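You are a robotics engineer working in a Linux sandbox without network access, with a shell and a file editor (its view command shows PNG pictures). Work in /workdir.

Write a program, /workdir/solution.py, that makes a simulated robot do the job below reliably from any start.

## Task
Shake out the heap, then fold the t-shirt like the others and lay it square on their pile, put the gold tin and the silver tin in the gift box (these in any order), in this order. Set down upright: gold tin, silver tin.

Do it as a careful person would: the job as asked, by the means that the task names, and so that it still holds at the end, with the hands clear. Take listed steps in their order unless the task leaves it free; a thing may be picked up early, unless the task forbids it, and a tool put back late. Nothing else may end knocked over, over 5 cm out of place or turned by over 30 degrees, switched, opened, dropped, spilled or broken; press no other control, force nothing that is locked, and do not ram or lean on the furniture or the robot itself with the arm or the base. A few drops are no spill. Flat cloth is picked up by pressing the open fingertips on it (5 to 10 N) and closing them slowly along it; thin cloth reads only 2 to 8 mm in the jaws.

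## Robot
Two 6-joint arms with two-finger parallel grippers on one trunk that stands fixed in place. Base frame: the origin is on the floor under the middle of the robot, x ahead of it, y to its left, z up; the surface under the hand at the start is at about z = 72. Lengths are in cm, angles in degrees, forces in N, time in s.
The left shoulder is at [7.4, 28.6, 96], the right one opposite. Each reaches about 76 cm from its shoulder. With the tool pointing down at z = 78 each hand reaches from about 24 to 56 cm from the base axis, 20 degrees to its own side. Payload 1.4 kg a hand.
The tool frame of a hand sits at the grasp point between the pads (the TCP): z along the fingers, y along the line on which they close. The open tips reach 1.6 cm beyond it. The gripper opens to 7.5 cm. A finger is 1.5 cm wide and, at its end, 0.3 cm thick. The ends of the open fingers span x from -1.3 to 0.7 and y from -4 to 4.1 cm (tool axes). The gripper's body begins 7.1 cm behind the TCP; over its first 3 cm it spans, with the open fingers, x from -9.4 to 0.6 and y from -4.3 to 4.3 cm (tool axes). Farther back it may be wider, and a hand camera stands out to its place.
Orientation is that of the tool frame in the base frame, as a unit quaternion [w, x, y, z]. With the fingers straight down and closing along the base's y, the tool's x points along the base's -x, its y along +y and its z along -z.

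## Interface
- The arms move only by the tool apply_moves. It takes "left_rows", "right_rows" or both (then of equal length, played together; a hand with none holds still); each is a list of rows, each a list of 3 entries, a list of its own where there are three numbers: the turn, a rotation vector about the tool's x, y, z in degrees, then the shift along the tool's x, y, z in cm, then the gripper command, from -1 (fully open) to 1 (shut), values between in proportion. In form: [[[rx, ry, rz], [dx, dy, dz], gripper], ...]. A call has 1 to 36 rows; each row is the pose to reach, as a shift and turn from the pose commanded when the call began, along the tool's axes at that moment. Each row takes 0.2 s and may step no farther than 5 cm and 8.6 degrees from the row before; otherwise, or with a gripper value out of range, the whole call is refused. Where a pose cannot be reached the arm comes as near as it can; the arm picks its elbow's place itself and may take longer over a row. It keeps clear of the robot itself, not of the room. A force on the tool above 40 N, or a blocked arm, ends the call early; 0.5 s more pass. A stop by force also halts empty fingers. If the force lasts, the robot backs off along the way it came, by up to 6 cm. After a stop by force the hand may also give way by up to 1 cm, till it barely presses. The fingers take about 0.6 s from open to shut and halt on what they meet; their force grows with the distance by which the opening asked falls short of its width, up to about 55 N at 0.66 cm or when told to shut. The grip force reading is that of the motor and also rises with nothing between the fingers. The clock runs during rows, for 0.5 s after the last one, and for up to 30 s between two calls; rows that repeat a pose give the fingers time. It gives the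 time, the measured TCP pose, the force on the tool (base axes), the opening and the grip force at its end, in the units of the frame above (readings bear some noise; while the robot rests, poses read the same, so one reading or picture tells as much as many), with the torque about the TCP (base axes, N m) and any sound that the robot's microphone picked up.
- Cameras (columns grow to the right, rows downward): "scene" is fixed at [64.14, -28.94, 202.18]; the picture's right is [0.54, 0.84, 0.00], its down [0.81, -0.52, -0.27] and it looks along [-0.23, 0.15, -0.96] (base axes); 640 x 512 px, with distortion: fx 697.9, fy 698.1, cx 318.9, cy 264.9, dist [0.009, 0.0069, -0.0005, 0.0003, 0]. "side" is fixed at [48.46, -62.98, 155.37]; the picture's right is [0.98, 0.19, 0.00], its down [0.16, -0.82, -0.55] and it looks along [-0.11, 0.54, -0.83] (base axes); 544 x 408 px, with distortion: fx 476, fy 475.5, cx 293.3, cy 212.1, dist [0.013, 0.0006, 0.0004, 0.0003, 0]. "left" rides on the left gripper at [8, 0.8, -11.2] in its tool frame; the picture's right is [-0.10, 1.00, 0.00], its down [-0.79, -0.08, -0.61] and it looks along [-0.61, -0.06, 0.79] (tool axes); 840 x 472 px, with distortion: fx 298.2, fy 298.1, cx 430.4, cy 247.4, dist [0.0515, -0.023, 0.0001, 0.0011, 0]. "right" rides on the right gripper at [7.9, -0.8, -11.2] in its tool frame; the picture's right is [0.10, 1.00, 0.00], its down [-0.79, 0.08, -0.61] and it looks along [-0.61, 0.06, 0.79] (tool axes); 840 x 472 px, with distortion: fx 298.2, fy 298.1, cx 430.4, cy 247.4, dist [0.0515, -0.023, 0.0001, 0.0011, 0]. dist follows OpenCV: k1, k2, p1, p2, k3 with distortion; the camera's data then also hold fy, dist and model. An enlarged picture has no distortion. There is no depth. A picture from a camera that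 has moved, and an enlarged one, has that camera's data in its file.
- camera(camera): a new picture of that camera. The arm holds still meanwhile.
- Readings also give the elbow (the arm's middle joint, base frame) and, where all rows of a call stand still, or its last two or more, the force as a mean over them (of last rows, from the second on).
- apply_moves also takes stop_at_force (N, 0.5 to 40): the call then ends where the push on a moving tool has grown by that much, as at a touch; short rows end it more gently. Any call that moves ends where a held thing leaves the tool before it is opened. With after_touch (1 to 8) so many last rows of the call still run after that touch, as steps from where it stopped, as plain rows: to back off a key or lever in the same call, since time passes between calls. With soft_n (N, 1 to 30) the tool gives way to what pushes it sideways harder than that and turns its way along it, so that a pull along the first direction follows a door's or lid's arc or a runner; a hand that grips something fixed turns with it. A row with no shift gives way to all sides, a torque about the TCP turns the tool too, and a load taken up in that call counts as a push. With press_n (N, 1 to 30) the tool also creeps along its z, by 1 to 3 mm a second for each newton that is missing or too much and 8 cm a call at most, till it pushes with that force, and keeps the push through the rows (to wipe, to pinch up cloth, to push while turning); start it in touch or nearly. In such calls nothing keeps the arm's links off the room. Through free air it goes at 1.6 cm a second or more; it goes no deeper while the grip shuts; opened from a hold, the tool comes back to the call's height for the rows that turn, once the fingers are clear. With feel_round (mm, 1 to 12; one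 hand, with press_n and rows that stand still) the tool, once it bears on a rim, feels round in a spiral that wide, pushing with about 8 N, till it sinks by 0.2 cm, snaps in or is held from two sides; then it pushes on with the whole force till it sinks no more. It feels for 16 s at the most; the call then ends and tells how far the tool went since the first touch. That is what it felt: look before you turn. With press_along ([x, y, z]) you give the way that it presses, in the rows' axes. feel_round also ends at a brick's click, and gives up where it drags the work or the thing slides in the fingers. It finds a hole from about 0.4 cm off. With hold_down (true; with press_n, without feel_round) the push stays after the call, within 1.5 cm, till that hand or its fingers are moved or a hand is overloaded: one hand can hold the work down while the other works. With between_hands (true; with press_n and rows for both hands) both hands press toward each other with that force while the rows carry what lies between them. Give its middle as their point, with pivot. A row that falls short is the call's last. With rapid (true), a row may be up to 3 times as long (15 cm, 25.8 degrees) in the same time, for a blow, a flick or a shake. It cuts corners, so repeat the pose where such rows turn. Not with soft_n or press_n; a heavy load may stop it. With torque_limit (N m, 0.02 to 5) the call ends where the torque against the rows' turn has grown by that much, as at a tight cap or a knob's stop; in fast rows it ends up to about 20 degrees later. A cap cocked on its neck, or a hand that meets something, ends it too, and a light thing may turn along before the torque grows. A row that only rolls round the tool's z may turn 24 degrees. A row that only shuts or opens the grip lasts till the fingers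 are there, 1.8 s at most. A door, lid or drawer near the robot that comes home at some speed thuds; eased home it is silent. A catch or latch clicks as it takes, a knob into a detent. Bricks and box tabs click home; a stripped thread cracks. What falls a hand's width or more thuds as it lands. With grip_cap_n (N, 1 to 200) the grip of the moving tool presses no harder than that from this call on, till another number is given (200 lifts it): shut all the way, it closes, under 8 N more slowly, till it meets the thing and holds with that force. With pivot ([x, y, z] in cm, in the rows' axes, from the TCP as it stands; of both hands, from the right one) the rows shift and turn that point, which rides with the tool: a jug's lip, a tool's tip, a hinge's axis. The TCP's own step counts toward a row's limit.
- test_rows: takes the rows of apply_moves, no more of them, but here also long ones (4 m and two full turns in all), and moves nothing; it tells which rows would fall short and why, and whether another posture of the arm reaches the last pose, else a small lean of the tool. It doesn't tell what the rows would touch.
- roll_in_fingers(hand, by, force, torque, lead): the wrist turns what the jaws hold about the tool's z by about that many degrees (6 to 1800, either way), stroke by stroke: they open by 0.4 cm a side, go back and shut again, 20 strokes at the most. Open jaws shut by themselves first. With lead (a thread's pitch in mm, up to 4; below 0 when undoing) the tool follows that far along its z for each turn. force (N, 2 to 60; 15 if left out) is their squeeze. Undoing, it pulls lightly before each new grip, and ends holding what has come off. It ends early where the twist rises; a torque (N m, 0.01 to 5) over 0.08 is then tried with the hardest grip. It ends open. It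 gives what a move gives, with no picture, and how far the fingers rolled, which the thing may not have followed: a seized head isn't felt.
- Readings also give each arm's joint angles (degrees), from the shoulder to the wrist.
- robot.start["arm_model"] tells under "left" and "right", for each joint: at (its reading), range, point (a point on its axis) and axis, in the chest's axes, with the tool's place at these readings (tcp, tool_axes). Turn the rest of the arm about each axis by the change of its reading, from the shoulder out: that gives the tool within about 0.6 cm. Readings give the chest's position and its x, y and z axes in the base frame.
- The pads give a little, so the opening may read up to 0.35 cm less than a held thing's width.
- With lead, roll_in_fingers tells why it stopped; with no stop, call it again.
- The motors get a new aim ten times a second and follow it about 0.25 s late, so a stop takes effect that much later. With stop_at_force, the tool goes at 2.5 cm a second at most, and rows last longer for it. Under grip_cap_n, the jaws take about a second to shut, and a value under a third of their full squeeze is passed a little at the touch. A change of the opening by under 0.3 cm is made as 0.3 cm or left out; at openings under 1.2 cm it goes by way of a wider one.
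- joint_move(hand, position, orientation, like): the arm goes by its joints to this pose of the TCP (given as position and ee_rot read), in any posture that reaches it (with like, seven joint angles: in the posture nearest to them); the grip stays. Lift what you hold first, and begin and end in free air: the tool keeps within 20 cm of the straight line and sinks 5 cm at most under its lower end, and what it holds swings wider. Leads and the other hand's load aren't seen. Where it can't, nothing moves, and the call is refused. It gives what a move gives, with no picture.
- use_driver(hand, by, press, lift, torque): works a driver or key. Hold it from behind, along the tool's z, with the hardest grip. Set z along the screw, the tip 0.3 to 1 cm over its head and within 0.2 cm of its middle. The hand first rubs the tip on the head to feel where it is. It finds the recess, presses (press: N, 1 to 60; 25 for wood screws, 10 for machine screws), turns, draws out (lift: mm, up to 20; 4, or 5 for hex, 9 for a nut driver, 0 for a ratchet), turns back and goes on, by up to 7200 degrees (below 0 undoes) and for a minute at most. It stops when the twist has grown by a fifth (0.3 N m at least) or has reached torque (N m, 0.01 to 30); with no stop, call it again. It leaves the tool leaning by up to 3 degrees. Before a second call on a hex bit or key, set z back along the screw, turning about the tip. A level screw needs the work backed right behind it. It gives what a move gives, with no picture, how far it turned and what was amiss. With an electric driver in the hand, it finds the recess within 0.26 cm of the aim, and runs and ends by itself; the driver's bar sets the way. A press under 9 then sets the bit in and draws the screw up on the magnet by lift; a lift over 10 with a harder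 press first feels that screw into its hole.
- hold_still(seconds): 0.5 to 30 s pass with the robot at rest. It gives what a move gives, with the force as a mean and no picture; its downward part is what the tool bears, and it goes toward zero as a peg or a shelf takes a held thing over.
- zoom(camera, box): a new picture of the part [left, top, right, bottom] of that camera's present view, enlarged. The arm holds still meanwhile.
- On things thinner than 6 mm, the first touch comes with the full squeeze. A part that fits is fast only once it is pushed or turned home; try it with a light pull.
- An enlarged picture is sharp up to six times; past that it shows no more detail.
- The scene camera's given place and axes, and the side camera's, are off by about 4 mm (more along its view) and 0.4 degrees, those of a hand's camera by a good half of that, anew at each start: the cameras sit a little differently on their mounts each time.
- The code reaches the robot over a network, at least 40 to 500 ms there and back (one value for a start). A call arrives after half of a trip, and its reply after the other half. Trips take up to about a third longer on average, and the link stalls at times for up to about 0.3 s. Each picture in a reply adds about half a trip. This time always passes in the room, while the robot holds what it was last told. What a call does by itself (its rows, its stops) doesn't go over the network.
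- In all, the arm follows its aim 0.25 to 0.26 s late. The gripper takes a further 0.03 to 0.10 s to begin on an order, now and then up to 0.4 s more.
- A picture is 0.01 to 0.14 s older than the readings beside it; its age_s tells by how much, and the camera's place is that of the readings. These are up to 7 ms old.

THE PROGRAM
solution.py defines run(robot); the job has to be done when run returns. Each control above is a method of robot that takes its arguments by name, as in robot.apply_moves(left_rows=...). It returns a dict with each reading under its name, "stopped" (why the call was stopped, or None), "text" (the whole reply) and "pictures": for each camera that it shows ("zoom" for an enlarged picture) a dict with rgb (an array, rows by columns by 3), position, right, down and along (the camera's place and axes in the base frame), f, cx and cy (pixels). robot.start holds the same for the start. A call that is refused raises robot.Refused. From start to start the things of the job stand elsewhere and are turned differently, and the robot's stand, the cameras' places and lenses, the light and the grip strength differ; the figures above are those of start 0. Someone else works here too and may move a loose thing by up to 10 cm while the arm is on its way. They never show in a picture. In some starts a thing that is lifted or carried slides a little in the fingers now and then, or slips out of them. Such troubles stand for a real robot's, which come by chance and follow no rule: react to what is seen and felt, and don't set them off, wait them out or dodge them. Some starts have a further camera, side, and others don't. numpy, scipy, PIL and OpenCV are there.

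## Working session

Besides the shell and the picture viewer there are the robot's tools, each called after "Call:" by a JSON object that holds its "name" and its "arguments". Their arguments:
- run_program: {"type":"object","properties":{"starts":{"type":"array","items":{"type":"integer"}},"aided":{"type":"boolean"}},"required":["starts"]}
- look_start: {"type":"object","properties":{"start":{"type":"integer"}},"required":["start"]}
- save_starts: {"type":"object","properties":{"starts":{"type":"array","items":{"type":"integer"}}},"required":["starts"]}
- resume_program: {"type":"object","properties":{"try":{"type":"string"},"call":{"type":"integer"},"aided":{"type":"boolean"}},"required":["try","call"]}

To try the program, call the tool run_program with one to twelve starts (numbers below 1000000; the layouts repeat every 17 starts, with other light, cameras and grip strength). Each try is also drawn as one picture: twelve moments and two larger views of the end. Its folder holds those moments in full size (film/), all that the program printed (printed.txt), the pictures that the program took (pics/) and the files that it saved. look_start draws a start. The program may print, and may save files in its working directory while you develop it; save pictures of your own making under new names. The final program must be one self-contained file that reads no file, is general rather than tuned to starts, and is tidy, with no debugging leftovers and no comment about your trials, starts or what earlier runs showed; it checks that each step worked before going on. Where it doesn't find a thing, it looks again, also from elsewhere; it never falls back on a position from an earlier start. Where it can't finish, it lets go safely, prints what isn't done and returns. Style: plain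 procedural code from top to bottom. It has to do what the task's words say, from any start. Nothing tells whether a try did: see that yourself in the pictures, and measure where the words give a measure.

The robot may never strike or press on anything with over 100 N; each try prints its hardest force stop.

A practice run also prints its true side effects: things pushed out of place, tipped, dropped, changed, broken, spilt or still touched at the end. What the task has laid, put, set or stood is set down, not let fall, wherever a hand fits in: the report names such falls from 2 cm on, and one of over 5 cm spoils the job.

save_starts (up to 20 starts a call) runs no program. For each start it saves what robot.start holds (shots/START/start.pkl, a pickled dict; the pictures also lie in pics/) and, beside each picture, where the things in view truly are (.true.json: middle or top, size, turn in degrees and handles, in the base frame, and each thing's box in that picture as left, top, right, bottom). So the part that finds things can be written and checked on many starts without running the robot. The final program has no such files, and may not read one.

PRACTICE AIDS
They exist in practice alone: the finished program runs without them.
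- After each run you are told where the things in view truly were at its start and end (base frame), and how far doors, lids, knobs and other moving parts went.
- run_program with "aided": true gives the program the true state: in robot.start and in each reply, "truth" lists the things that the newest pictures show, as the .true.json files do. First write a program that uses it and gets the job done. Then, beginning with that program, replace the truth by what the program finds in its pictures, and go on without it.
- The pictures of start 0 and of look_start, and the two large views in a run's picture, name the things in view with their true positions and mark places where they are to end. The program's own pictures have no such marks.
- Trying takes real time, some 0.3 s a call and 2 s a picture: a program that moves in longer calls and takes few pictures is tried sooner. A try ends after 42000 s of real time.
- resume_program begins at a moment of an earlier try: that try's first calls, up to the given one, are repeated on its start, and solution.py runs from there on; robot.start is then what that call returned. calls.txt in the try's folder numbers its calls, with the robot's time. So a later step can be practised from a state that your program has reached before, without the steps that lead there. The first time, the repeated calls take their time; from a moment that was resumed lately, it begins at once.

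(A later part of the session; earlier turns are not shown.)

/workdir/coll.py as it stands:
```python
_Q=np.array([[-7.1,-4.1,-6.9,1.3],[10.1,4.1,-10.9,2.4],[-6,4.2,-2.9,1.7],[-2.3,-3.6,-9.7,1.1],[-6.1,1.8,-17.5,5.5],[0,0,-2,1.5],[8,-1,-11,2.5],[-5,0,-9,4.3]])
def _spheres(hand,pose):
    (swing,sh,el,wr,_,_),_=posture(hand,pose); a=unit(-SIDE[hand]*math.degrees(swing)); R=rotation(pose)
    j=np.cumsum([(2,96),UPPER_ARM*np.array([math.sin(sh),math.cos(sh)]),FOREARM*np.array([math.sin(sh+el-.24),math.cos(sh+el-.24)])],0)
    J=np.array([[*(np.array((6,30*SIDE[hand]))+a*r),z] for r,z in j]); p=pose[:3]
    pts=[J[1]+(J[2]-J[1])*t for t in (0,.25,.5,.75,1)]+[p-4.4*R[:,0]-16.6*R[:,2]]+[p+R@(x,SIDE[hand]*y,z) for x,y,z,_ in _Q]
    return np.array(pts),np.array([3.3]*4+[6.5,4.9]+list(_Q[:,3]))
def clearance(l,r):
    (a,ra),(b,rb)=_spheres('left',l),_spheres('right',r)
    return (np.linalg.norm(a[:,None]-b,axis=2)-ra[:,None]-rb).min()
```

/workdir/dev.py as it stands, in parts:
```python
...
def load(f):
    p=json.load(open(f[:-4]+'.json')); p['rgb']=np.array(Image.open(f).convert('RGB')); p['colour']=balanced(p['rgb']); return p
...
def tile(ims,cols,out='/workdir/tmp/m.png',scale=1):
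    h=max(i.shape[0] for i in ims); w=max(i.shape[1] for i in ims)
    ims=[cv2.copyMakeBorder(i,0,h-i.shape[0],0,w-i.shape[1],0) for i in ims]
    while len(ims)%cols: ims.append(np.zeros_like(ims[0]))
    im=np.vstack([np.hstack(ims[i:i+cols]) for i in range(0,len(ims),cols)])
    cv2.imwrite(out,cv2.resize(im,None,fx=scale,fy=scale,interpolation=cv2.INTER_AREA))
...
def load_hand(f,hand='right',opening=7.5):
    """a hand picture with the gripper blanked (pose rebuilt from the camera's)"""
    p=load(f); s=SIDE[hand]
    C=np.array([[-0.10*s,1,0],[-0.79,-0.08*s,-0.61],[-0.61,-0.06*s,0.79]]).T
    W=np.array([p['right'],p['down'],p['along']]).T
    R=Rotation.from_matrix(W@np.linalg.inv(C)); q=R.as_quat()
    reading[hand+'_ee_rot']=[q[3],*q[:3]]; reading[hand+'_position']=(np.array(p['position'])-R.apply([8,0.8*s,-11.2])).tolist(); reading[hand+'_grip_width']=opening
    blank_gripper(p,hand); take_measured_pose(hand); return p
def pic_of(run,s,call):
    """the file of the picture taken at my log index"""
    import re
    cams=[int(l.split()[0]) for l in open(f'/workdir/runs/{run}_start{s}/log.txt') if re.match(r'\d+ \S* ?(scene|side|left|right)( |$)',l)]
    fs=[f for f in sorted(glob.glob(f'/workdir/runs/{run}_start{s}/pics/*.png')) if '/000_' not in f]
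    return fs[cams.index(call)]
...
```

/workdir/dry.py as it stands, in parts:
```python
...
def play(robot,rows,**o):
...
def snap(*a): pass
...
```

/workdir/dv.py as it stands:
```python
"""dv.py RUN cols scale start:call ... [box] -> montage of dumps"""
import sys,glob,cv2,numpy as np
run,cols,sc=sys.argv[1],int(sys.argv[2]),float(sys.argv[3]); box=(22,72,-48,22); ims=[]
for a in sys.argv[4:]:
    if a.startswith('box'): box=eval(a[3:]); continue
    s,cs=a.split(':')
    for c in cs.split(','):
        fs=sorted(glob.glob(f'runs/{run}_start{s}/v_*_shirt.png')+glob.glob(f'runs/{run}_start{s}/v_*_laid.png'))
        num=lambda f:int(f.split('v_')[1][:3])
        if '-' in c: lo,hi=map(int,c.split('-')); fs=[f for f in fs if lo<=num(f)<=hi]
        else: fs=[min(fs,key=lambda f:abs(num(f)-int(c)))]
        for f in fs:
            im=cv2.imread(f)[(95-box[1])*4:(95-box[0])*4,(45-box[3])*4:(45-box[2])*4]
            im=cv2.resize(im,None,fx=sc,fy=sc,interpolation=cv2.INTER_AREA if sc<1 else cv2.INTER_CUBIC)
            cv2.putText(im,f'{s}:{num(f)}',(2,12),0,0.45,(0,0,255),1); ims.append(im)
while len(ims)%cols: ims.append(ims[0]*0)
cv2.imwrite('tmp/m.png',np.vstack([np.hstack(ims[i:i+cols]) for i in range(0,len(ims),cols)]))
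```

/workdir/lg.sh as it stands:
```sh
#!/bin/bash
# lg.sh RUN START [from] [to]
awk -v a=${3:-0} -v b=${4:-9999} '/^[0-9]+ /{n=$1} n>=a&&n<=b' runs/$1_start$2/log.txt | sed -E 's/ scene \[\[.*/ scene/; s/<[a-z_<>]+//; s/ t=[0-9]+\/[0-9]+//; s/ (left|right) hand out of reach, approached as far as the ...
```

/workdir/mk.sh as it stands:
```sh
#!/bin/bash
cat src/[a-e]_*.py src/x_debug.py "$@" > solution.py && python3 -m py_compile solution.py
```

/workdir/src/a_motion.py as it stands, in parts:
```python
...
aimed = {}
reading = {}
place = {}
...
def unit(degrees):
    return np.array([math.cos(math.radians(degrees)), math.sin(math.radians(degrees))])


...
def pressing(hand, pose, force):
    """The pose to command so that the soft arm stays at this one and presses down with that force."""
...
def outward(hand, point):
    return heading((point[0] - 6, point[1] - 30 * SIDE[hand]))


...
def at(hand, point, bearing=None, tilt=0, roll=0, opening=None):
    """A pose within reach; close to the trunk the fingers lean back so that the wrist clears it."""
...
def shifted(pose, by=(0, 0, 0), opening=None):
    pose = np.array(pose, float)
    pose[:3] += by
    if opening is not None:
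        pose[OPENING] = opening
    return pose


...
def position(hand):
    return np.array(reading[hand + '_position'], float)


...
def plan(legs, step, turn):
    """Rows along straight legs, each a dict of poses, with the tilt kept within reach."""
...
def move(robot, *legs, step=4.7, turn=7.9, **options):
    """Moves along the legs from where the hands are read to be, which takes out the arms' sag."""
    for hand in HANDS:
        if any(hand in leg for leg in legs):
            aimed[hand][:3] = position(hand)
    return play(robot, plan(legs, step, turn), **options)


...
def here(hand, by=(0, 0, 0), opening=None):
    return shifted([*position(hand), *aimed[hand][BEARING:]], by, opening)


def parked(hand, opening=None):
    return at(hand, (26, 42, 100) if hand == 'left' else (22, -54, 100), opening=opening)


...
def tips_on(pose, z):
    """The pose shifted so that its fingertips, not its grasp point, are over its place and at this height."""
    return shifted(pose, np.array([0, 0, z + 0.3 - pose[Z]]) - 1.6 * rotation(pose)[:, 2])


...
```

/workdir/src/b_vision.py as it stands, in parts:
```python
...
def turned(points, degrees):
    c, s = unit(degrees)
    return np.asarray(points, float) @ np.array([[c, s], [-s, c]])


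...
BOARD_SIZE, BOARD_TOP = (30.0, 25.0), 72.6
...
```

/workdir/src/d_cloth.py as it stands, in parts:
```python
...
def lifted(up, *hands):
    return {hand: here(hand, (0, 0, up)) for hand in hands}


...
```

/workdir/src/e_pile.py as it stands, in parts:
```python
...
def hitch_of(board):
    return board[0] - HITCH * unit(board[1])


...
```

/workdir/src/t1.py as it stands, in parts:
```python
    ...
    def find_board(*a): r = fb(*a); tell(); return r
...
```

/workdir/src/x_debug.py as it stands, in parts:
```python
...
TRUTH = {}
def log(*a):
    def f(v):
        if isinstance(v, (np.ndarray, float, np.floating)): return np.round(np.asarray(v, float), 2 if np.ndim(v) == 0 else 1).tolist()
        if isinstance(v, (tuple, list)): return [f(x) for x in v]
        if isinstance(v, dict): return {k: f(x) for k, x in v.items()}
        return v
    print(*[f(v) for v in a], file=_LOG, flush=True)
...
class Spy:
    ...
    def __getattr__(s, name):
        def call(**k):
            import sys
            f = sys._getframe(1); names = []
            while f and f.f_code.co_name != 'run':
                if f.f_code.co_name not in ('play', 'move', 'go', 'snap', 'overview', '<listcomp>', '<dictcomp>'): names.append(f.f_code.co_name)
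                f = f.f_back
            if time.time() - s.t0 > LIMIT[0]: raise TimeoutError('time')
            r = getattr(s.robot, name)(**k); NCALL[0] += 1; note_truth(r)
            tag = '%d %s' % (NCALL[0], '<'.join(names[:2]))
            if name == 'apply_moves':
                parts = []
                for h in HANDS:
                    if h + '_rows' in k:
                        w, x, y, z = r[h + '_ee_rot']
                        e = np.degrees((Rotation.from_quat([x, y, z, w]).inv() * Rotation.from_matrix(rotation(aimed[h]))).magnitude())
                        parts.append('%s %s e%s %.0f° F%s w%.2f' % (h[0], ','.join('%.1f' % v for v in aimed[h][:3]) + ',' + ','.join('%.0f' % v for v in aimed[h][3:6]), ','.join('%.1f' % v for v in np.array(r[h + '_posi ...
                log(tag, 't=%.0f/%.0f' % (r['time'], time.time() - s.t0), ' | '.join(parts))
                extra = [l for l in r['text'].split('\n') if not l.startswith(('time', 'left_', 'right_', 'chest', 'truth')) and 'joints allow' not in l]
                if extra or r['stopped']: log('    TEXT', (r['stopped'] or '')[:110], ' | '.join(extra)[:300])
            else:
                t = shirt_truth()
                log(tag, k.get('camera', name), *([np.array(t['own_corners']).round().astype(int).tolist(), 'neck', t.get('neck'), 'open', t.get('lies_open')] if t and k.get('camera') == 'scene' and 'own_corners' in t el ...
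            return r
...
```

```bash
cd /workdir && ./lg.sh 035 12 113 122 | grep -v "^board\|^TRUE" | cut -c1-120; ./lg.sh 035 8 60 69 | grep -v "^board\|^TRUE"| cut -c1-120; ./lg.sh 034 8 40 45 | grep -v "^board\|^TRUE"| cut -c1-120; cat > tmp/t.py <<'EOF'
exec(open('dev.py').read())
ims=[]
for s,c in ((12,113),(8,60),(28,78),(8,34)):
    p=load_hand(pic_of('035',s,c)); ims.append(cv2.resize(p['rgb'][::-1,::-1,::-1],(420,240)))
for s in (2,8):
  for f in sorted(glob.glob(f'runs/035_start{s}/pics/*right.png'))[-4:-2]:
    ims.append(cv2.resize(load(f)['rgb'][::-1,::-1,::-1],(420,240)))
tile(ims,3)
EOF
python3 tmp/t.py
```

```text
113 slide_board right
114 drag_board r 43.7,-40.7,82.3,-20,30,40 e0.2,-0.1,0.4 1° F0,0,-0 w0.00
115 drag_board r 44.0,-41.7,75.8,-20,30,40 e0.2,0.5,0.4 1° F-0,0,2 w0.00
116 drag_board r 42.4,-41.3,73.0,-20,26,40 e1.3,-0.4,1.0 3° F-3,2,6 w0.00
117 drag_board r 39.2,-24.4,72.8,-24,26,40 e1.3,-2.4,0.6 6° F2,-5,5 w0.00
118 drag_board r 39.6,-21.4,72.8,-24,26,40 e0.4,-2.4,0.7 5° F-0,-5,5 w0.00
119 drag_board r 40.5,-21.4,72.8,-24,26,40 e-0.4,-2.4,0.7 5° F-2,-3,7 w0.00
120 drag_board r 40.9,-23.8,74.0,-24,30,40 e-0.8,-0.4,-0.4 2° F-3,2,4 w0.00
121 drag_board r 40.1,-24.2,86.6,-24,30,40 e0.2,0.1,-0.6 1° F0,-0,-0 w0.00
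122 slide_board r 38.7,-24.6,87.0,9,0,0 e0.1,-0.0,0.9 1° F-1,-1,-1 w7.49
60 slide_board right
61 drag_board r 36.8,-49.6,82.4,-33,19,78 e0.2,-0.2,0.6 1° F-0,0,1 w0.00
62 drag_board r 37.5,-50.3,75.9,-33,19,78 e0.2,0.0,0.1 1° F1,1,0 w0.00
63 drag_board r 36.2,-49.6,73.4,-33,16,78 e1.2,-0.7,1.0 4° F-1,1,8 w0.00
64 drag_board r 35.6,-31.0,73.1,-13,25,40 e1.2,-2.1,0.6 8° F1,-5,4 w0.00
65 drag_board r 36.5,-28.6,73.1,-13,25,40 e0.2,-2.0,0.6 6° F-1,-5,6 w0.00
66 drag_board r 37.5,-28.7,73.1,-13,25,40 e-0.7,-2.0,0.5 6° F-5,-2,9 w0.00
67 drag_board r 37.7,-30.7,74.3,-13,30,40 e-1.0,-0.3,-0.5 3° F-2,2,6 w0.00
68 drag_board r 36.8,-31.1,86.8,-13,30,40 e0.3,0.6,-0.5 1° F0,0,-1 w0.00
69 slide_board r 35.5,-30.8,87.0,-2,0,0 e0.2,-0.1,0.6 1° F-1,-1,0 w7.45
40 slide_board r 41.0,-69.3,84.7,67,-6,0 e0.0,0.4,-0.6 1° F2,-1,0 w0.00
41 slide_board r 40.9,-69.4,76.0,67,-2,0 e-0.0,-0.2,1.1 1° F-1,1,0 w0.00
42 slide_board r 39.7,-68.2,72.1,67,-6,0 e1.4,-1.5,2.7 4° F1,2,10 w0.00
43 slide_board r 39.7,-52.7,74.8,34,0,0 e0.3,-0.7,-0.4 2° F-0,0,-0 w0.00
44 slide_board r 39.9,-53.4,87.3,34,0,0 e-0.6,0.7,-0.9 1° F-2,1,-1 w0.00
45 slide_board r 39.7,-52.7,85.7,34,0,0 e0.3,-0.1,1.1 0° F0,-1,0 w7.49
```

View /workdir/tmp/m.png

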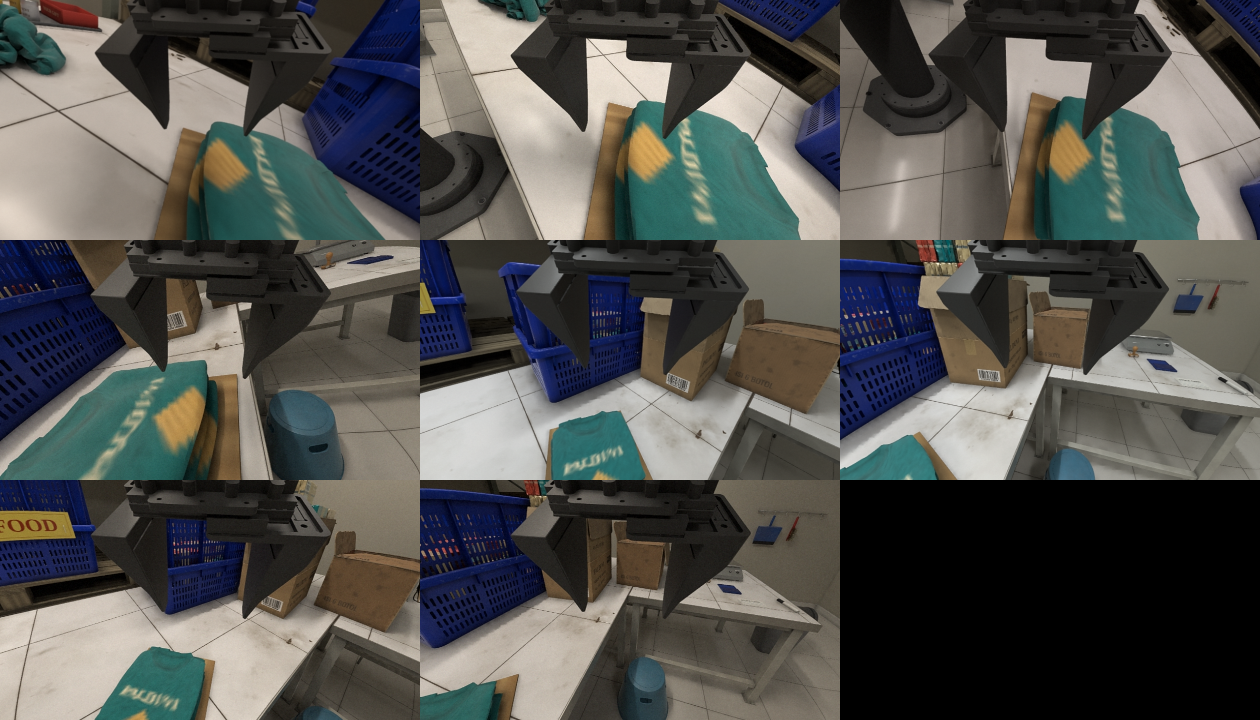

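```bash
cd /workdir
cat > src/t2.py <<'EOF'


def run(robot):
    robot = Spy(robot); reading.update(robot.start)
    import pickle, glob
    d = pickle.load(open(sorted(glob.glob('/workdir/runs/035_start12/d_*.pkl'))[-1], 'rb')); place.update(d['place'])
    aimed['left'] = parked('left', 3); aimed['right'] = np.array([38.7, -24.6, 87.0, 9, 0, 0, 7.5])
    reading.update(robot.hold_still(seconds=0.5))
    def board():
        t = TRUTH['t-shirt board']; return np.array(t['centre'][:2]), t['yaw'] + 90
    b = (np.array([50.0, -53.3]), -70)
    for force, back, lean in ((6, 6, 19), (10, 8, 19), (13, 10, 19), (10, 10, 10)):
        hitch = hitch_of(b); spot = hitch - 3 * unit(outward('right', hitch))
        move(robot, {'right': at('right', (*spot, 87), opening=7.5)})
        b = find_board(snap(robot, 'right'), b); log('CONFIG', force, lean, b, board())
        def finger(hitch, z):
            aslant = np.clip(outward('right', hitch) - b[1], -50, 50)
            return tips_on(at('right', (*hitch, z + 1.7), b[1] + aslant, lean / unit(aslant)[0], 90 - aslant, 0), z)
        start = finger(hitch_of(b), BOARD_TOP)
        move(robot, {'right': shifted(start, (*-unit(b[1]), 8)), 'rows': 3})
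        move(robot, {'right': shifted(start, (0, 0, 1.5))}, step=2)
        move(robot, {'right': start}, {'right': pressing('right', start, 4)}, step=1)
        level = BOARD_TOP + position('right')[2] - start[Z]
        snap(robot, 'right'); p0, b0, s0 = position('right')[:2], hitch_of(board()), np.array(TRUTH['folded teal t-shirt 2']['centre'][:2]) - board()[0]
        for s, f in [(0, force)] + [(s, force) for s in (3, 6, 9, 12, 15)] + [(s, back) for s in (12, 9, 6, 3, 0, -2)]:
            ok = play(robot, plan([{'right': pressing('right', finger(hitch_of(b) - s * unit(b[1]), level), f)}], 1.5, 6))
            snap(robot, 'right')
            log('STEP', s, f, 'finger', turned(position('right')[:2] - p0, -b[1]), 'board', turned(hitch_of(board()) - b0, -b[1]), 'F', turned(reading['right_ft_force'][:2], -b[1]), reading['right_ft_force'][2], 'z', position('right')[2], 'top', np.array(TRUTH['folded teal t-shirt 2']['centre'][:2]) - board()[0] - s0)
            if not ok: break
        play(robot, plan([{'right': finger(hitch_of(b), level), 'rows': 3}], 1.5, 6))
        move(robot, {'right': here('right', (*-unit(b[1]), 4))}, lifted(13, 'right'), step=3)
        snap(robot, 'right'); b = board()
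EOF
./mk.sh src/t2.py; sed -n '120,123p' runs/035_start12/calls.txt
```

```text
120 228.3 s apply_moves
121 230.2 s apply_moves
122 232.1 s apply_moves
123 232.4 s camera
```

Call:
{"name": "resume_program", "arguments": {"try": "035_start12", "call": 122, "aided": true}}

```text
start 12: the program ran to its end; ended at 349 s after 125 calls; force stops 3, the hardest at 47 N; side effects: promo board was pushed out of place; picture: runs/036_start12/film.png
truly, at the start (base frame, cm): teal promo t-shirt middle [43.8, -41.1, 75.5], its own corners (two of the hem, then the upper outer ends) [[49.9, -38.7, 72.1], [44.8, -43.4, 72.1], [33.0, -40.1, 72.1], [41.4, -37.2, 72.1]], the middle of its top edge [42.3, -39.0, 79.7], 17% lying open; gold tin middle [30.7, 0.1, 75.3], turned -111.0 degrees; gift box top [42.0, -8.2, 72.8], turned -111.0 degrees; silver tin middle [28.0, -6.8, 75.3], turned -111.0 degrees; barcode reader clear key middle [26.6, 23.8, 76.3], slid to -0.0 (shut 0.0, open 0.2); gift tray middle [36.4, -6.1, 72.5], turned -111.0 degrees; barcode reader power key middle [28.0, 26.2, 76.3], slid to -0.0 (shut 0.0, open 0.2); barcode reader middle [29.0, 24.0, 74.2], turned -30.0 degrees; gift box middle [42.0, -8.2, 74.9], turned -111.0 degrees
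truly, at the end (base frame, cm): teal promo t-shirt middle [47.0, 1.4, 74.9], its own corners (two of the hem, then the upper outer ends) [[50.4, 4.8, 72.1], [51.5, -0.5, 72.6], [42.1, -3.7, 72.1], [47.4, 0.8, 72.1]], the middle of its top edge [38.4, -0.8, 73.6], 17% lying open; gold tin middle [64.9, 32.9, 75.3], turned -92.0 degrees; silver tin middle [64.7, 25.5, 75.3], turned -91.0 degrees; folded teal t-shirt middle [49.8, -51.0, 77.8], turned -161.0 degrees; folded teal t-shirt middle [50.6, -51.5, 75.7], turned -159.0 degrees; folded teal t-shirt middle [50.0, -51.4, 73.6], turned -161.0 degrees; t-shirt board middle [49.8, -51.4, 72.3], turned -159.0 degrees; barcode reader power key middle [28.0, 26.2, 76.3], slid to -0.0 (shut 0.0, open 0.2); barcode reader clear key middle [26.6, 23.8, 76.3], slid to -0.0 (shut 0.0, open 0.2); barcode reader middle [29.0, 24.0, 74.2], turned -30.0 degrees; strawberry wafer pack middle [47.3, 39.4, 73.1], turned -82.0 degrees
truly, parts that move: barcode reader clear key slides from 0 (shut) to 2 (open) mm: -0 at the start, -0 to -0 on the way, -0 at the end; barcode reader power key slides from 0 (shut) to 2 (open) mm: -0 at the start, -0 to -0 on the way, -0 at the end
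```

```bash
cd /workdir && grep "^STEP\|^CONFIG\|TEXT" runs/036_start12/log.txt | tr -d '[],' | cut -c1-140
```

```text
CONFIG 6 19 49.2 -54.0 -72.5 50.0 -53.3 -70.0
STEP 0 6 finger 0.0 -0.0 board 0.0 0.0 F -2.2 -1.8 10.6 z 73.96 top 0.0 0.0
STEP 3 6 finger -0.7 0.1 board 0.0 0.0 F 3.0 0.4 4.8 z 73.95 top 0.0 0.0
STEP 6 6 finger -4.0 0.3 board -2.2 0.2 F 3.2 2.0 4.5 z 73.99 top 0.0 0.0
STEP 9 6 finger -6.9 -0.3 board -2.2 0.2 F 3.8 -0.2 3.0 z 73.43 top 0.0 0.0
STEP 12 6 finger -9.9 -0.4 board -2.2 0.2 F 3.6 1.0 3.6 z 73.45 top 0.0 0.0
STEP 15 6 finger -12.8 -0.5 board -2.2 0.2 F 3.8 1.2 3.7 z 73.46 top 0.0 0.0
STEP 12 6 finger -12.3 -0.6 board -2.2 0.2 F -4.2 -3.4 14.0 z 73.45 top 0.0 0.0
STEP 9 6 finger -11.9 -0.7 board -2.2 0.2 F -11.9 -6.4 24.0 z 73.41 top 0.0 0.0
STEP 6 6 finger -11.5 -0.7 board -2.2 0.2 F -14.3 -6.7 24.0 z 73.41 top 0.0 0.0
STEP 3 6 finger -11.2 -0.7 board -2.2 0.2 F -17.5 -5.8 26.5 z 73.37 top 0.0 0.0
STEP 0 6 finger -10.9 -0.7 board -2.2 0.2 F -22.0 -2.9 25.5 z 73.31 top 0.0 0.0
    TEXT stopped in row 6 (right hand): the force on the tool passed its limit at 47 N (the readings are from after the stops so far: 1 the 
    TEXT  stops so far: 1 the hardest at 47 N
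    TEXT  stops so far: 1 the hardest at 47 N
CONFIG 10 19 48.5 -52.0 -73.0 49.3 -51.2 -71.0
    TEXT  stops so far: 1 the hardest at 47 N
    TEXT  stops so far: 1 the hardest at 47 N
    TEXT  stops so far: 1 the hardest at 47 N
    TEXT  stops so far: 1 the hardest at 47 N
STEP 0 10 finger 0.0 -0.0 board 0.0 0.1 F -5.3 -3.3 17.5 z 75.07 top -0.1 0.0
    TEXT  stops so far: 1 the hardest at 47 N
STEP 3 10 finger -1.9 -1.1 board 0.0 0.0 F 2.3 0.7 4.9 z 73.89 top 0.0 0.0
    TEXT  stops so far: 1 the hardest at 47 N
STEP 6 10 finger -4.8 -1.5 board -1.2 -0.1 F 1.8 0.1 7.1 z 73.36 top 0.0 0.0
    TEXT  stops so far: 1 the hardest at 47 N
STEP 9 10 finger -6.9 -1.5 board -1.2 -0.1 F 4.2 0.9 4.7 z 73.32 top 0.0 0.0
    TEXT  stops so far: 1 the hardest at 47 N
STEP 12 10 finger -9.4 -1.5 board -1.2 -0.1 F 5.1 1.3 6.0 z 73.32 top 0.0 0.0
    TEXT  stops so far: 1 the hardest at 47 N
STEP 15 10 finger -11.7 -1.5 board -1.2 -0.1 F 6.1 -0.4 6.1 z 73.31 top 0.0 0.0
    TEXT  stops so far: 1 the hardest at 47 N
STEP 12 8 finger -11.3 -1.5 board -1.2 -0.1 F -3.4 -4.1 16.0 z 73.35 top 0.0 0.0
    TEXT  stops so far: 1 the hardest at 47 N
STEP 9 8 finger -10.8 -1.6 board -1.2 -0.1 F -11.5 -6.4 23.7 z 73.41 top 0.0 0.0
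    TEXT  stops so far: 1 the hardest at 47 N
STEP 6 8 finger -10.5 -1.7 board -1.2 -0.1 F -16.8 -9.6 29.9 z 73.4 top 0.0 0.0
    TEXT stopped in row 2 (right hand): the force on the tool passed its limit at 42 N (the readings are from after the stops so far: 2 the 
STEP 3 8 finger -10.5 -1.5 board -1.2 -0.1 F 0.6 0.5 0.8 z 73.68 top 0.0 0.0
    TEXT  stops so far: 2 the hardest at 47 N
    TEXT  stops so far: 2 the hardest at 47 N
    TEXT  stops so far: 2 the hardest at 47 N
CONFIG 13 19 48.0 -50.8 -73.5 48.9 -50.1 -71.0
    TEXT  stops so far: 2 the hardest at 47 N
    TEXT  stops so far: 2 the hardest at 47 N
    TEXT  stops so far: 2 the hardest at 47 N
    TEXT  stops so far: 2 the hardest at 47 N
STEP 0 13 finger -0.0 -0.1 board 0.0 0.1 F -7.7 -7.3 28.9 z 73.79 top -0.1 0.0
    TEXT  stops so far: 2 the hardest at 47 N
STEP 3 13 finger -0.5 0.0 board 0.0 0.1 F 3.5 -0.4 10.6 z 73.81 top -0.1 0.0
    TEXT  stops so far: 2 the hardest at 47 N
STEP 6 13 finger -2.3 0.1 board -1.1 0.4 F 4.1 0.0 8.7 z 73.78 top -0.1 -0.1
    TEXT  stops so far: 2 the hardest at 47 N
STEP 9 13 finger -5.5 0.3 board -3.7 0.3 F 5.5 0.8 10.4 z 73.83 top 0.0 -0.1
    TEXT  stops so far: 2 the hardest at 47 N
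STEP 12 13 finger -8.4 -0.4 board -3.7 0.3 F 5.7 1.0 6.7 z 73.35 top 0.0 -0.1
    TEXT  stops so far: 2 the hardest at 47 N
STEP 15 13 finger -11.2 -0.7 board -3.7 0.3 F 6.8 2.3 6.7 z 73.36 top 0.0 -0.1
    TEXT  stops so far: 2 the hardest at 47 N
STEP 12 10 finger -10.8 -0.7 board -3.7 0.3 F -1.8 -1.5 10.9 z 73.37 top 0.0 -0.1
    TEXT  stops so far: 2 the hardest at 47 N
STEP 9 10 finger -10.3 -0.8 board -3.7 0.3 F -8.1 -6.8 22.4 z 73.36 top 0.0 -0.1
    TEXT  stops so far: 2 the hardest at 47 N
STEP 6 10 finger -10.0 -0.8 board -3.7 0.3 F -11.7 -9.5 27.9 z 73.36 top 0.0 -0.1
    TEXT  stops so far: 2 the hardest at 47 N
STEP 3 10 finger -9.7 -0.9 board -3.7 0.3 F -15.8 -9.9 32.7 z 73.19 top 0.0 -0.1
    TEXT stopped in row 2 (right hand): the force on the tool passed its limit at 43 N (the readings are from after the stops so far: 3 the 
STEP 0 10 finger -10.9 -0.8 board -3.7 0.3 F -2.1 -1.1 7.8 z 73.48 top 0.0 -0.1
    TEXT  stops so far: 3 the hardest at 47 N
    TEXT  stops so far: 3 the hardest at 47 N
    TEXT  stops so far: 3 the hardest at 47 N
CONFIG 10 10 49.0 -52.0 -72.5 49.7 -51.3 -70.0
    TEXT  stops so far: 3 the hardest at 47 N
    TEXT  stops so far: 3 the hardest at 47 N
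    TEXT  stops so far: 3 the hardest at 47 N
    TEXT  stops so far: 3 the hardest at 47 N
STEP 0 10 finger -0.0 -0.1 board 0.0 0.0 F -2.6 -0.5 14.7 z 74.0 top 0.0 0.0
    TEXT  stops so far: 3 the hardest at 47 N
STEP 3 10 finger -0.5 0.1 board 0.0 0.0 F 2.9 -0.3 12.9 z 73.97 top 0.0 0.0
    TEXT  stops so far: 3 the hardest at 47 N
STEP 6 10 finger -1.9 0.3 board -0.8 0.0 F 4.3 0.0 8.3 z 73.95 top 0.1 0.0
    TEXT  stops so far: 3 the hardest at 47 N
STEP 9 10 finger -4.4 0.7 board -2.3 0.4 F 5.8 0.1 12.8 z 73.91 top 0.0 0.0
    TEXT  stops so far: 3 the hardest at 47 N
STEP 12 10 finger -7.6 0.8 board -3.1 0.5 F 7.5 0.1 8.5 z 73.38 top 0.0 -0.1
    TEXT  stops so far: 3 the hardest at 47 N
STEP 15 10 finger -10.0 0.9 board -3.1 0.5 F 8.8 -0.4 10.1 z 73.38 top 0.0 -0.1
    TEXT  stops so far: 3 the hardest at 47 N
STEP 12 10 finger -9.5 0.8 board -3.1 0.5 F -0.4 0.3 16.2 z 73.39 top 0.0 -0.1
    TEXT  stops so far: 3 the hardest at 47 N
STEP 9 10 finger -9.2 0.7 board -3.1 0.5 F -5.0 -1.2 18.3 z 73.45 top 0.0 -0.1
    TEXT  stops so far: 3 the hardest at 47 N
STEP 6 10 finger -8.7 0.6 board -3.1 0.5 F -9.7 -1.7 18.1 z 73.46 top 0.0 -0.1
    TEXT  stops so far: 3 the hardest at 47 N
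STEP 3 10 finger -8.4 0.6 board -3.1 0.5 F -13.5 -0.2 20.0 z 73.43 top 0.0 -0.1
    TEXT  stops so far: 3 the hardest at 47 N
STEP 0 10 finger -8.1 0.6 board -3.1 0.5 F -17.2 0.7 20.2 z 73.43 top 0.0 -0.1
    TEXT  stops so far: 3 the hardest at 47 N
STEP -2 10 finger -7.2 0.5 board -3.1 0.5 F -16.0 0.2 19.5 z 73.41 top 0.0 -0.1
    TEXT  stops so far: 3 the hardest at 47 N
    TEXT  stops so far: 3 the hardest at 47 N
```

```bash
cd /workdir && sed -i "s/and 'joints allow' not in l\]/and 'joints allow' not in l and 'stops so far' not in l]/" src/x_debug.py && cat > tmp/t.py <<'EOF'
exec(open('dev.py').read())
import re
L=open('runs/036_start12/log.txt').read().split('\n'); ims=[]; k=0
for i,l in enumerate(L):
    if l.startswith('CONFIG'): k=0
    if l.startswith('STEP'):
        k+=1
        if k>5: continue
        c=int(L[i-1].split()[0]); p=load(pic_of('036',12,c))
        im=cv2.resize(p['rgb'][::-1,::-1,::-1][130:260,350:480],None,fx=2,fy=2,interpolation=cv2.INTER_CUBIC)
        im=np.clip(im*1.5,0,255).astype(np.uint8)
        cv2.putText(im,l[:11],(2,12),0,.45,(0,0,255)); ims.append(im)
tile(ims,5)
EOF
python3 tmp/t.py
```

```text
(no output)
```

View /workdir/tmp/m.png

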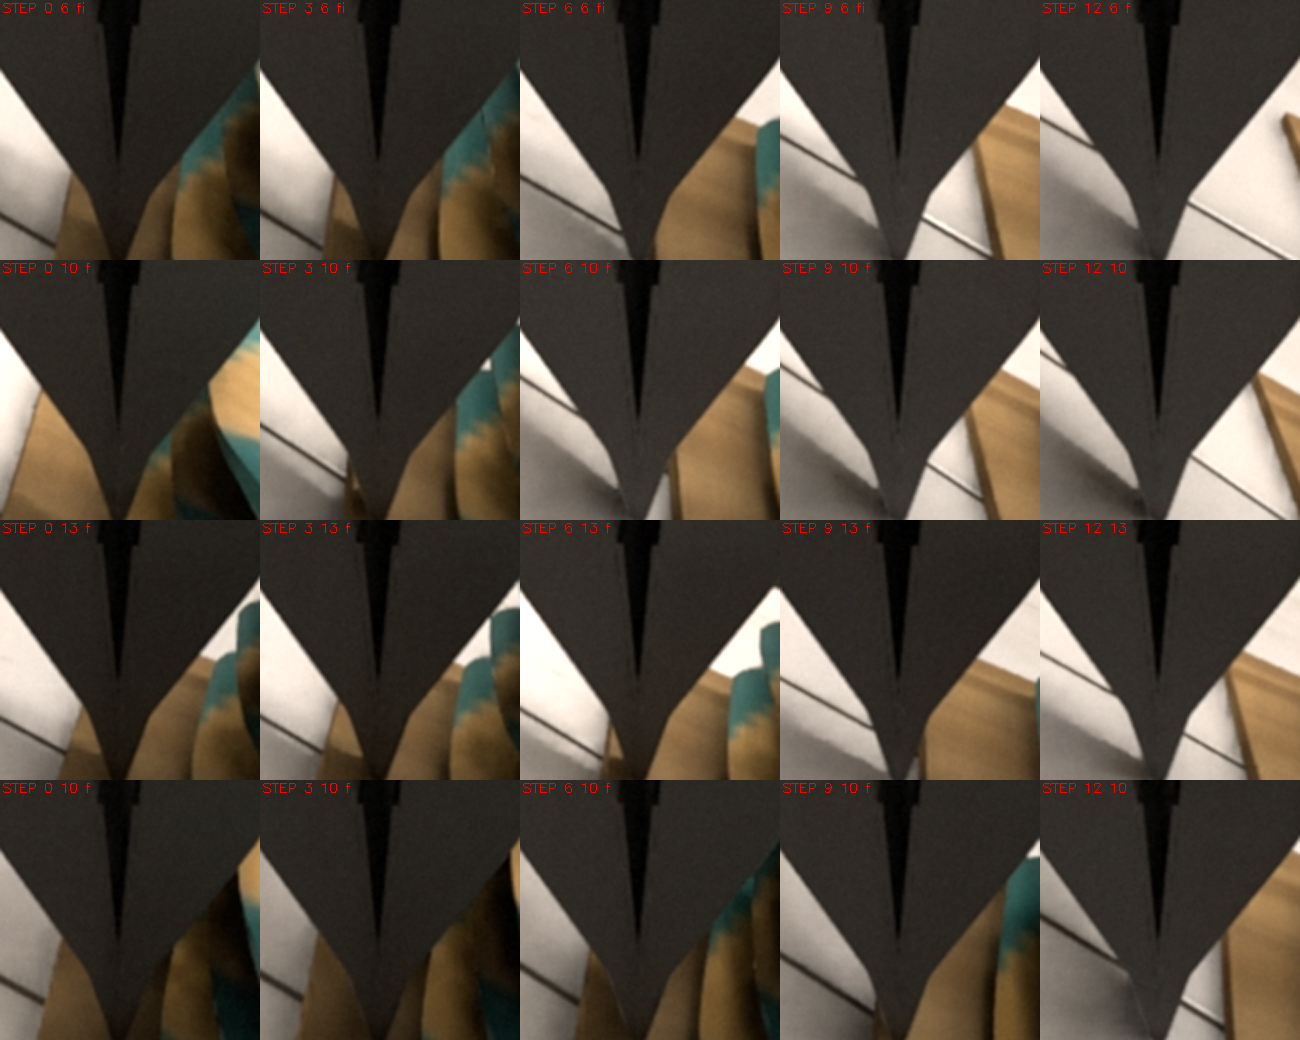

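```bash
cd /workdir
python3 - <<'EOF'
s=open('src/t2.py').read()
a=s.index("    for force, back, lean in")
s=s[:a]+'''    for way, force, step, lean, depth in ((-1, 12, 1.5, 17, 1.7), (1, 5, 1.5, 24, 1), (-1, 12, 3, 17, 1.7), (1, 5, 3, 24, 1), (-1, 15, 2, 17, 1.7), (1, 3, 2, 24, 1), (-1, 9, 2, 17, 1.7), (1, 8, 2, 24, 1)):
        hitch = hitch_of(b); spot = hitch - 3 * unit(outward('right', hitch))
        move(robot, {'right': at('right', (*spot, 87), opening=7.5)})
        b = find_board(snap(robot, 'right'), b)
        def finger(hitch, z):
            aslant = np.clip(outward('right', hitch) - b[1], -50, 50)
            return tips_on(at('right', (*hitch, z + 1.7), b[1] + aslant, lean / unit(aslant)[0], 90 - aslant, 0), z)
        hitch = b[0] - 14.5 * unit(b[1])
        move(robot, {'right': shifted(finger(hitch, BOARD_TOP), (*-unit(b[1]), 8)), 'rows': 3})
        move(robot, {'right': finger(hitch, BOARD_TOP + 2)}, step=2)
        c = find_board(snap(robot, 'right'), b) or b
        off = (hitch_of(c) - hitch_of(b)) @ unit(c[1])
        hitch = b[0] + (off - 15 + depth) * unit(b[1]); start = finger(hitch, BOARD_TOP)
        b0, s0 = hitch_of(board()), [np.array(TRUTH['folded teal t-shirt %d' % i]['centre'][:2]) - board()[0] for i in (0, 2)]
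        move(robot, {'right': start}, {'right': pressing('right', start, 3)}, step=1)
        level = BOARD_TOP + position('right')[2] - start[Z]
        snap(robot, 'right'); p0 = position('right')[:2]; log('STEP a', way, force)
        play(robot, plan([{'right': pressing('right', finger(hitch + way * s * unit(b[1]), level), force)} for s in (2, 16)], step, 6))
        snap(robot, 'right')
        log('STEP b', way, force, step, 'off', off, 'level', level, 'finger', turned(position('right')[:2] - p0, -b[1]), 'board', turned(hitch_of(board()) - b0, -b[1]), 'F', turned(reading['right_ft_force'][:2], -b[1]), reading['right_ft_force'][2], 'slabs', [turned(np.array(TRUTH['folded teal t-shirt %d' % i]['centre'][:2]) - board()[0] - s, -b[1]) for i, s in zip((0, 2), s0)])
        play(robot, plan([{'right': shifted(finger(hitch + way * 13 * unit(b[1]), level), (*-unit(b[1]), 3)), 'rows': 3}], 1.5, 6))
        move(robot, lifted(10, 'right'), step=3)
        snap(robot, 'right'); b = board()
'''
open('src/t2.py','w').write(s)
EOF
./mk.sh src/t2.py
```

```text
(no output)
```

Call:
{"name": "resume_program", "arguments": {"try": "035_start12", "call": 122, "aided": true}}

```text
start 12: the program ran to its end; ended at 356 s after 97 calls; force stops 0; side effects: promo board was pushed out of place; picture: runs/037_start12/film.png
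truly, at the start (base frame, cm): teal promo t-shirt middle [43.8, -41.1, 75.5], its own corners (two of the hem, then the upper outer ends) [[49.9, -38.7, 72.1], [44.8, -43.4, 72.1], [33.0, -40.1, 72.1], [41.4, -37.2, 72.1]], the middle of its top edge [42.3, -39.0, 79.7], 17% lying open; gold tin middle [30.7, 0.1, 75.3], turned -111.0 degrees; gift box top [42.0, -8.2, 72.8], turned -111.0 degrees; silver tin middle [28.0, -6.8, 75.3], turned -111.0 degrees; barcode reader clear key middle [26.6, 23.8, 76.3], slid to -0.0 (shut 0.0, open 0.2); gift tray middle [36.4, -6.1, 72.5], turned -111.0 degrees; barcode reader power key middle [28.0, 26.2, 76.3], slid to -0.0 (shut 0.0, open 0.2); barcode reader middle [29.0, 24.0, 74.2], turned -30.0 degrees; gift box middle [42.0, -8.2, 74.9], turned -111.0 degrees
truly, at the end (base frame, cm): teal promo t-shirt middle [47.0, 1.4, 74.9], its own corners (two of the hem, then the upper outer ends) [[50.4, 4.8, 72.1], [51.5, -0.5, 72.6], [42.1, -3.7, 72.1], [47.4, 0.8, 72.1]], the middle of its top edge [38.4, -0.8, 73.6], 17% lying open; gold tin middle [64.9, 32.9, 75.3], turned -92.0 degrees; gift box top [78.3, 28.9, 72.8], turned -91.0 degrees; silver tin middle [64.7, 25.5, 75.3], turned -91.0 degrees; folded teal t-shirt middle [55.8, -65.7, 77.8], turned -169.0 degrees; folded teal t-shirt middle [57.0, -66.3, 75.7], turned -168.0 degrees; folded teal t-shirt middle [56.3, -65.9, 73.6], turned -170.0 degrees; t-shirt board middle [55.7, -65.3, 72.3], turned -169.0 degrees; barcode reader power key middle [28.0, 26.2, 76.3], slid to -0.0 (shut 0.0, open 0.2); barcode reader clear key middle [26.6, 23.8, 76.3], slid to -0.0 (shut 0.0, open 0.2); barcode reader middle [29.0, 24.0, 74.2], turned -30.0 degrees; strawberry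 wafer pack middle [47.3, 39.4, 73.1], turned -82.0 degrees; pandan wafer multipack middle [75.1, -80.9, 88.9], turned 87.0 degrees; strawberry wafer multipack middle [75.1, -80.6, 97.7], turned 87.0 degrees
truly, parts that move: barcode reader clear key slides from 0 (shut) to 2 (open) mm: -0 at the start, -0 to -0 on the way, -0 at the end; barcode reader power key slides from 0 (shut) to 2 (open) mm: -0 at the start, -0 to -0 on the way, -0 at the end
```

```bash
cd /workdir && grep "^STEP b\|TEXT" runs/037_start12/log.txt | tr -d '[],' | cut -c1-160; grep "^board" runs/037_start12/log.txt | awk '{print $NF}' | paste -sd' '; cat > tmp/t.py <<'EOF'
exec(open('dev.py').read())
L=open('runs/037_start12/log.txt').read().split('\n'); ims=[]
for i,l in enumerate(L):
    if l.startswith('STEP'):
        c=int(L[i-1].split()[0]); p=load(pic_of('037',12,c))
        im=np.clip(p['rgb'][::-1,::-1,::-1][170:320,340:490]*1.5,0,255).astype(np.uint8)
        cv2.putText(im,l[5:13],(2,12),0,.45,(0,0,255)); ims.append(im)
tile(ims,8)
EOF
python3 tmp/t.py
```

```text
STEP b -1 12 1.5 off -0.12 level 72.32 finger -12.4 0.0 board -7.6 0.6 F 6.1 2.4 6.5 slabs 0.2 0.2 0.0 0.0
STEP b 1 5 1.5 off -0.36 level 72.38 finger 15.1 1.2 board 13.6 1.4 F -2.3 0.1 5.1 slabs 0.1 -0.0 0.1 -0.0
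STEP b -1 12 3 off -0.39 level 72.35 finger -13.0 0.2 board -11.7 0.3 F 3.8 0.8 7.5 slabs 0.1 -0.0 0.1 -0.1
STEP b 1 5 3 off -1.3 level 72.42 finger 14.8 0.9 board 13.6 1.0 F -3.1 -0.3 6.3 slabs 0.1 -0.1 -0.0 -0.0
STEP b -1 15 2 off -0.34 level 72.35 finger -12.0 0.3 board -9.6 0.4 F 1.7 2.8 2.9 slabs 0.3 0.0 0.2 -0.0
STEP b 1 3 2 off -1.06 level 72.39 finger 15.3 1.2 board 13.2 1.4 F -3.1 -0.7 5.0 slabs -0.1 -0.1 -0.0 0.0
STEP b -1 9 2 off -0.38 level 72.37 finger -12.8 0.4 board -11.1 0.3 F 2.5 1.3 7.2 slabs 0.0 0.0 0.0 0.1
STEP b 1 8 2 off -0.99 level 72.41 finger 14.5 1.7 board 13.0 1.7 F -5.6 -1.0 10.7 slabs -0.0 0.0 -0.0 0.0
9.74 4.3 9.66 2.83 9.77 5.03 10.04 2.75 10.1 4.77 10.42 3.56 9.37 4.59 10.26 3.61
```

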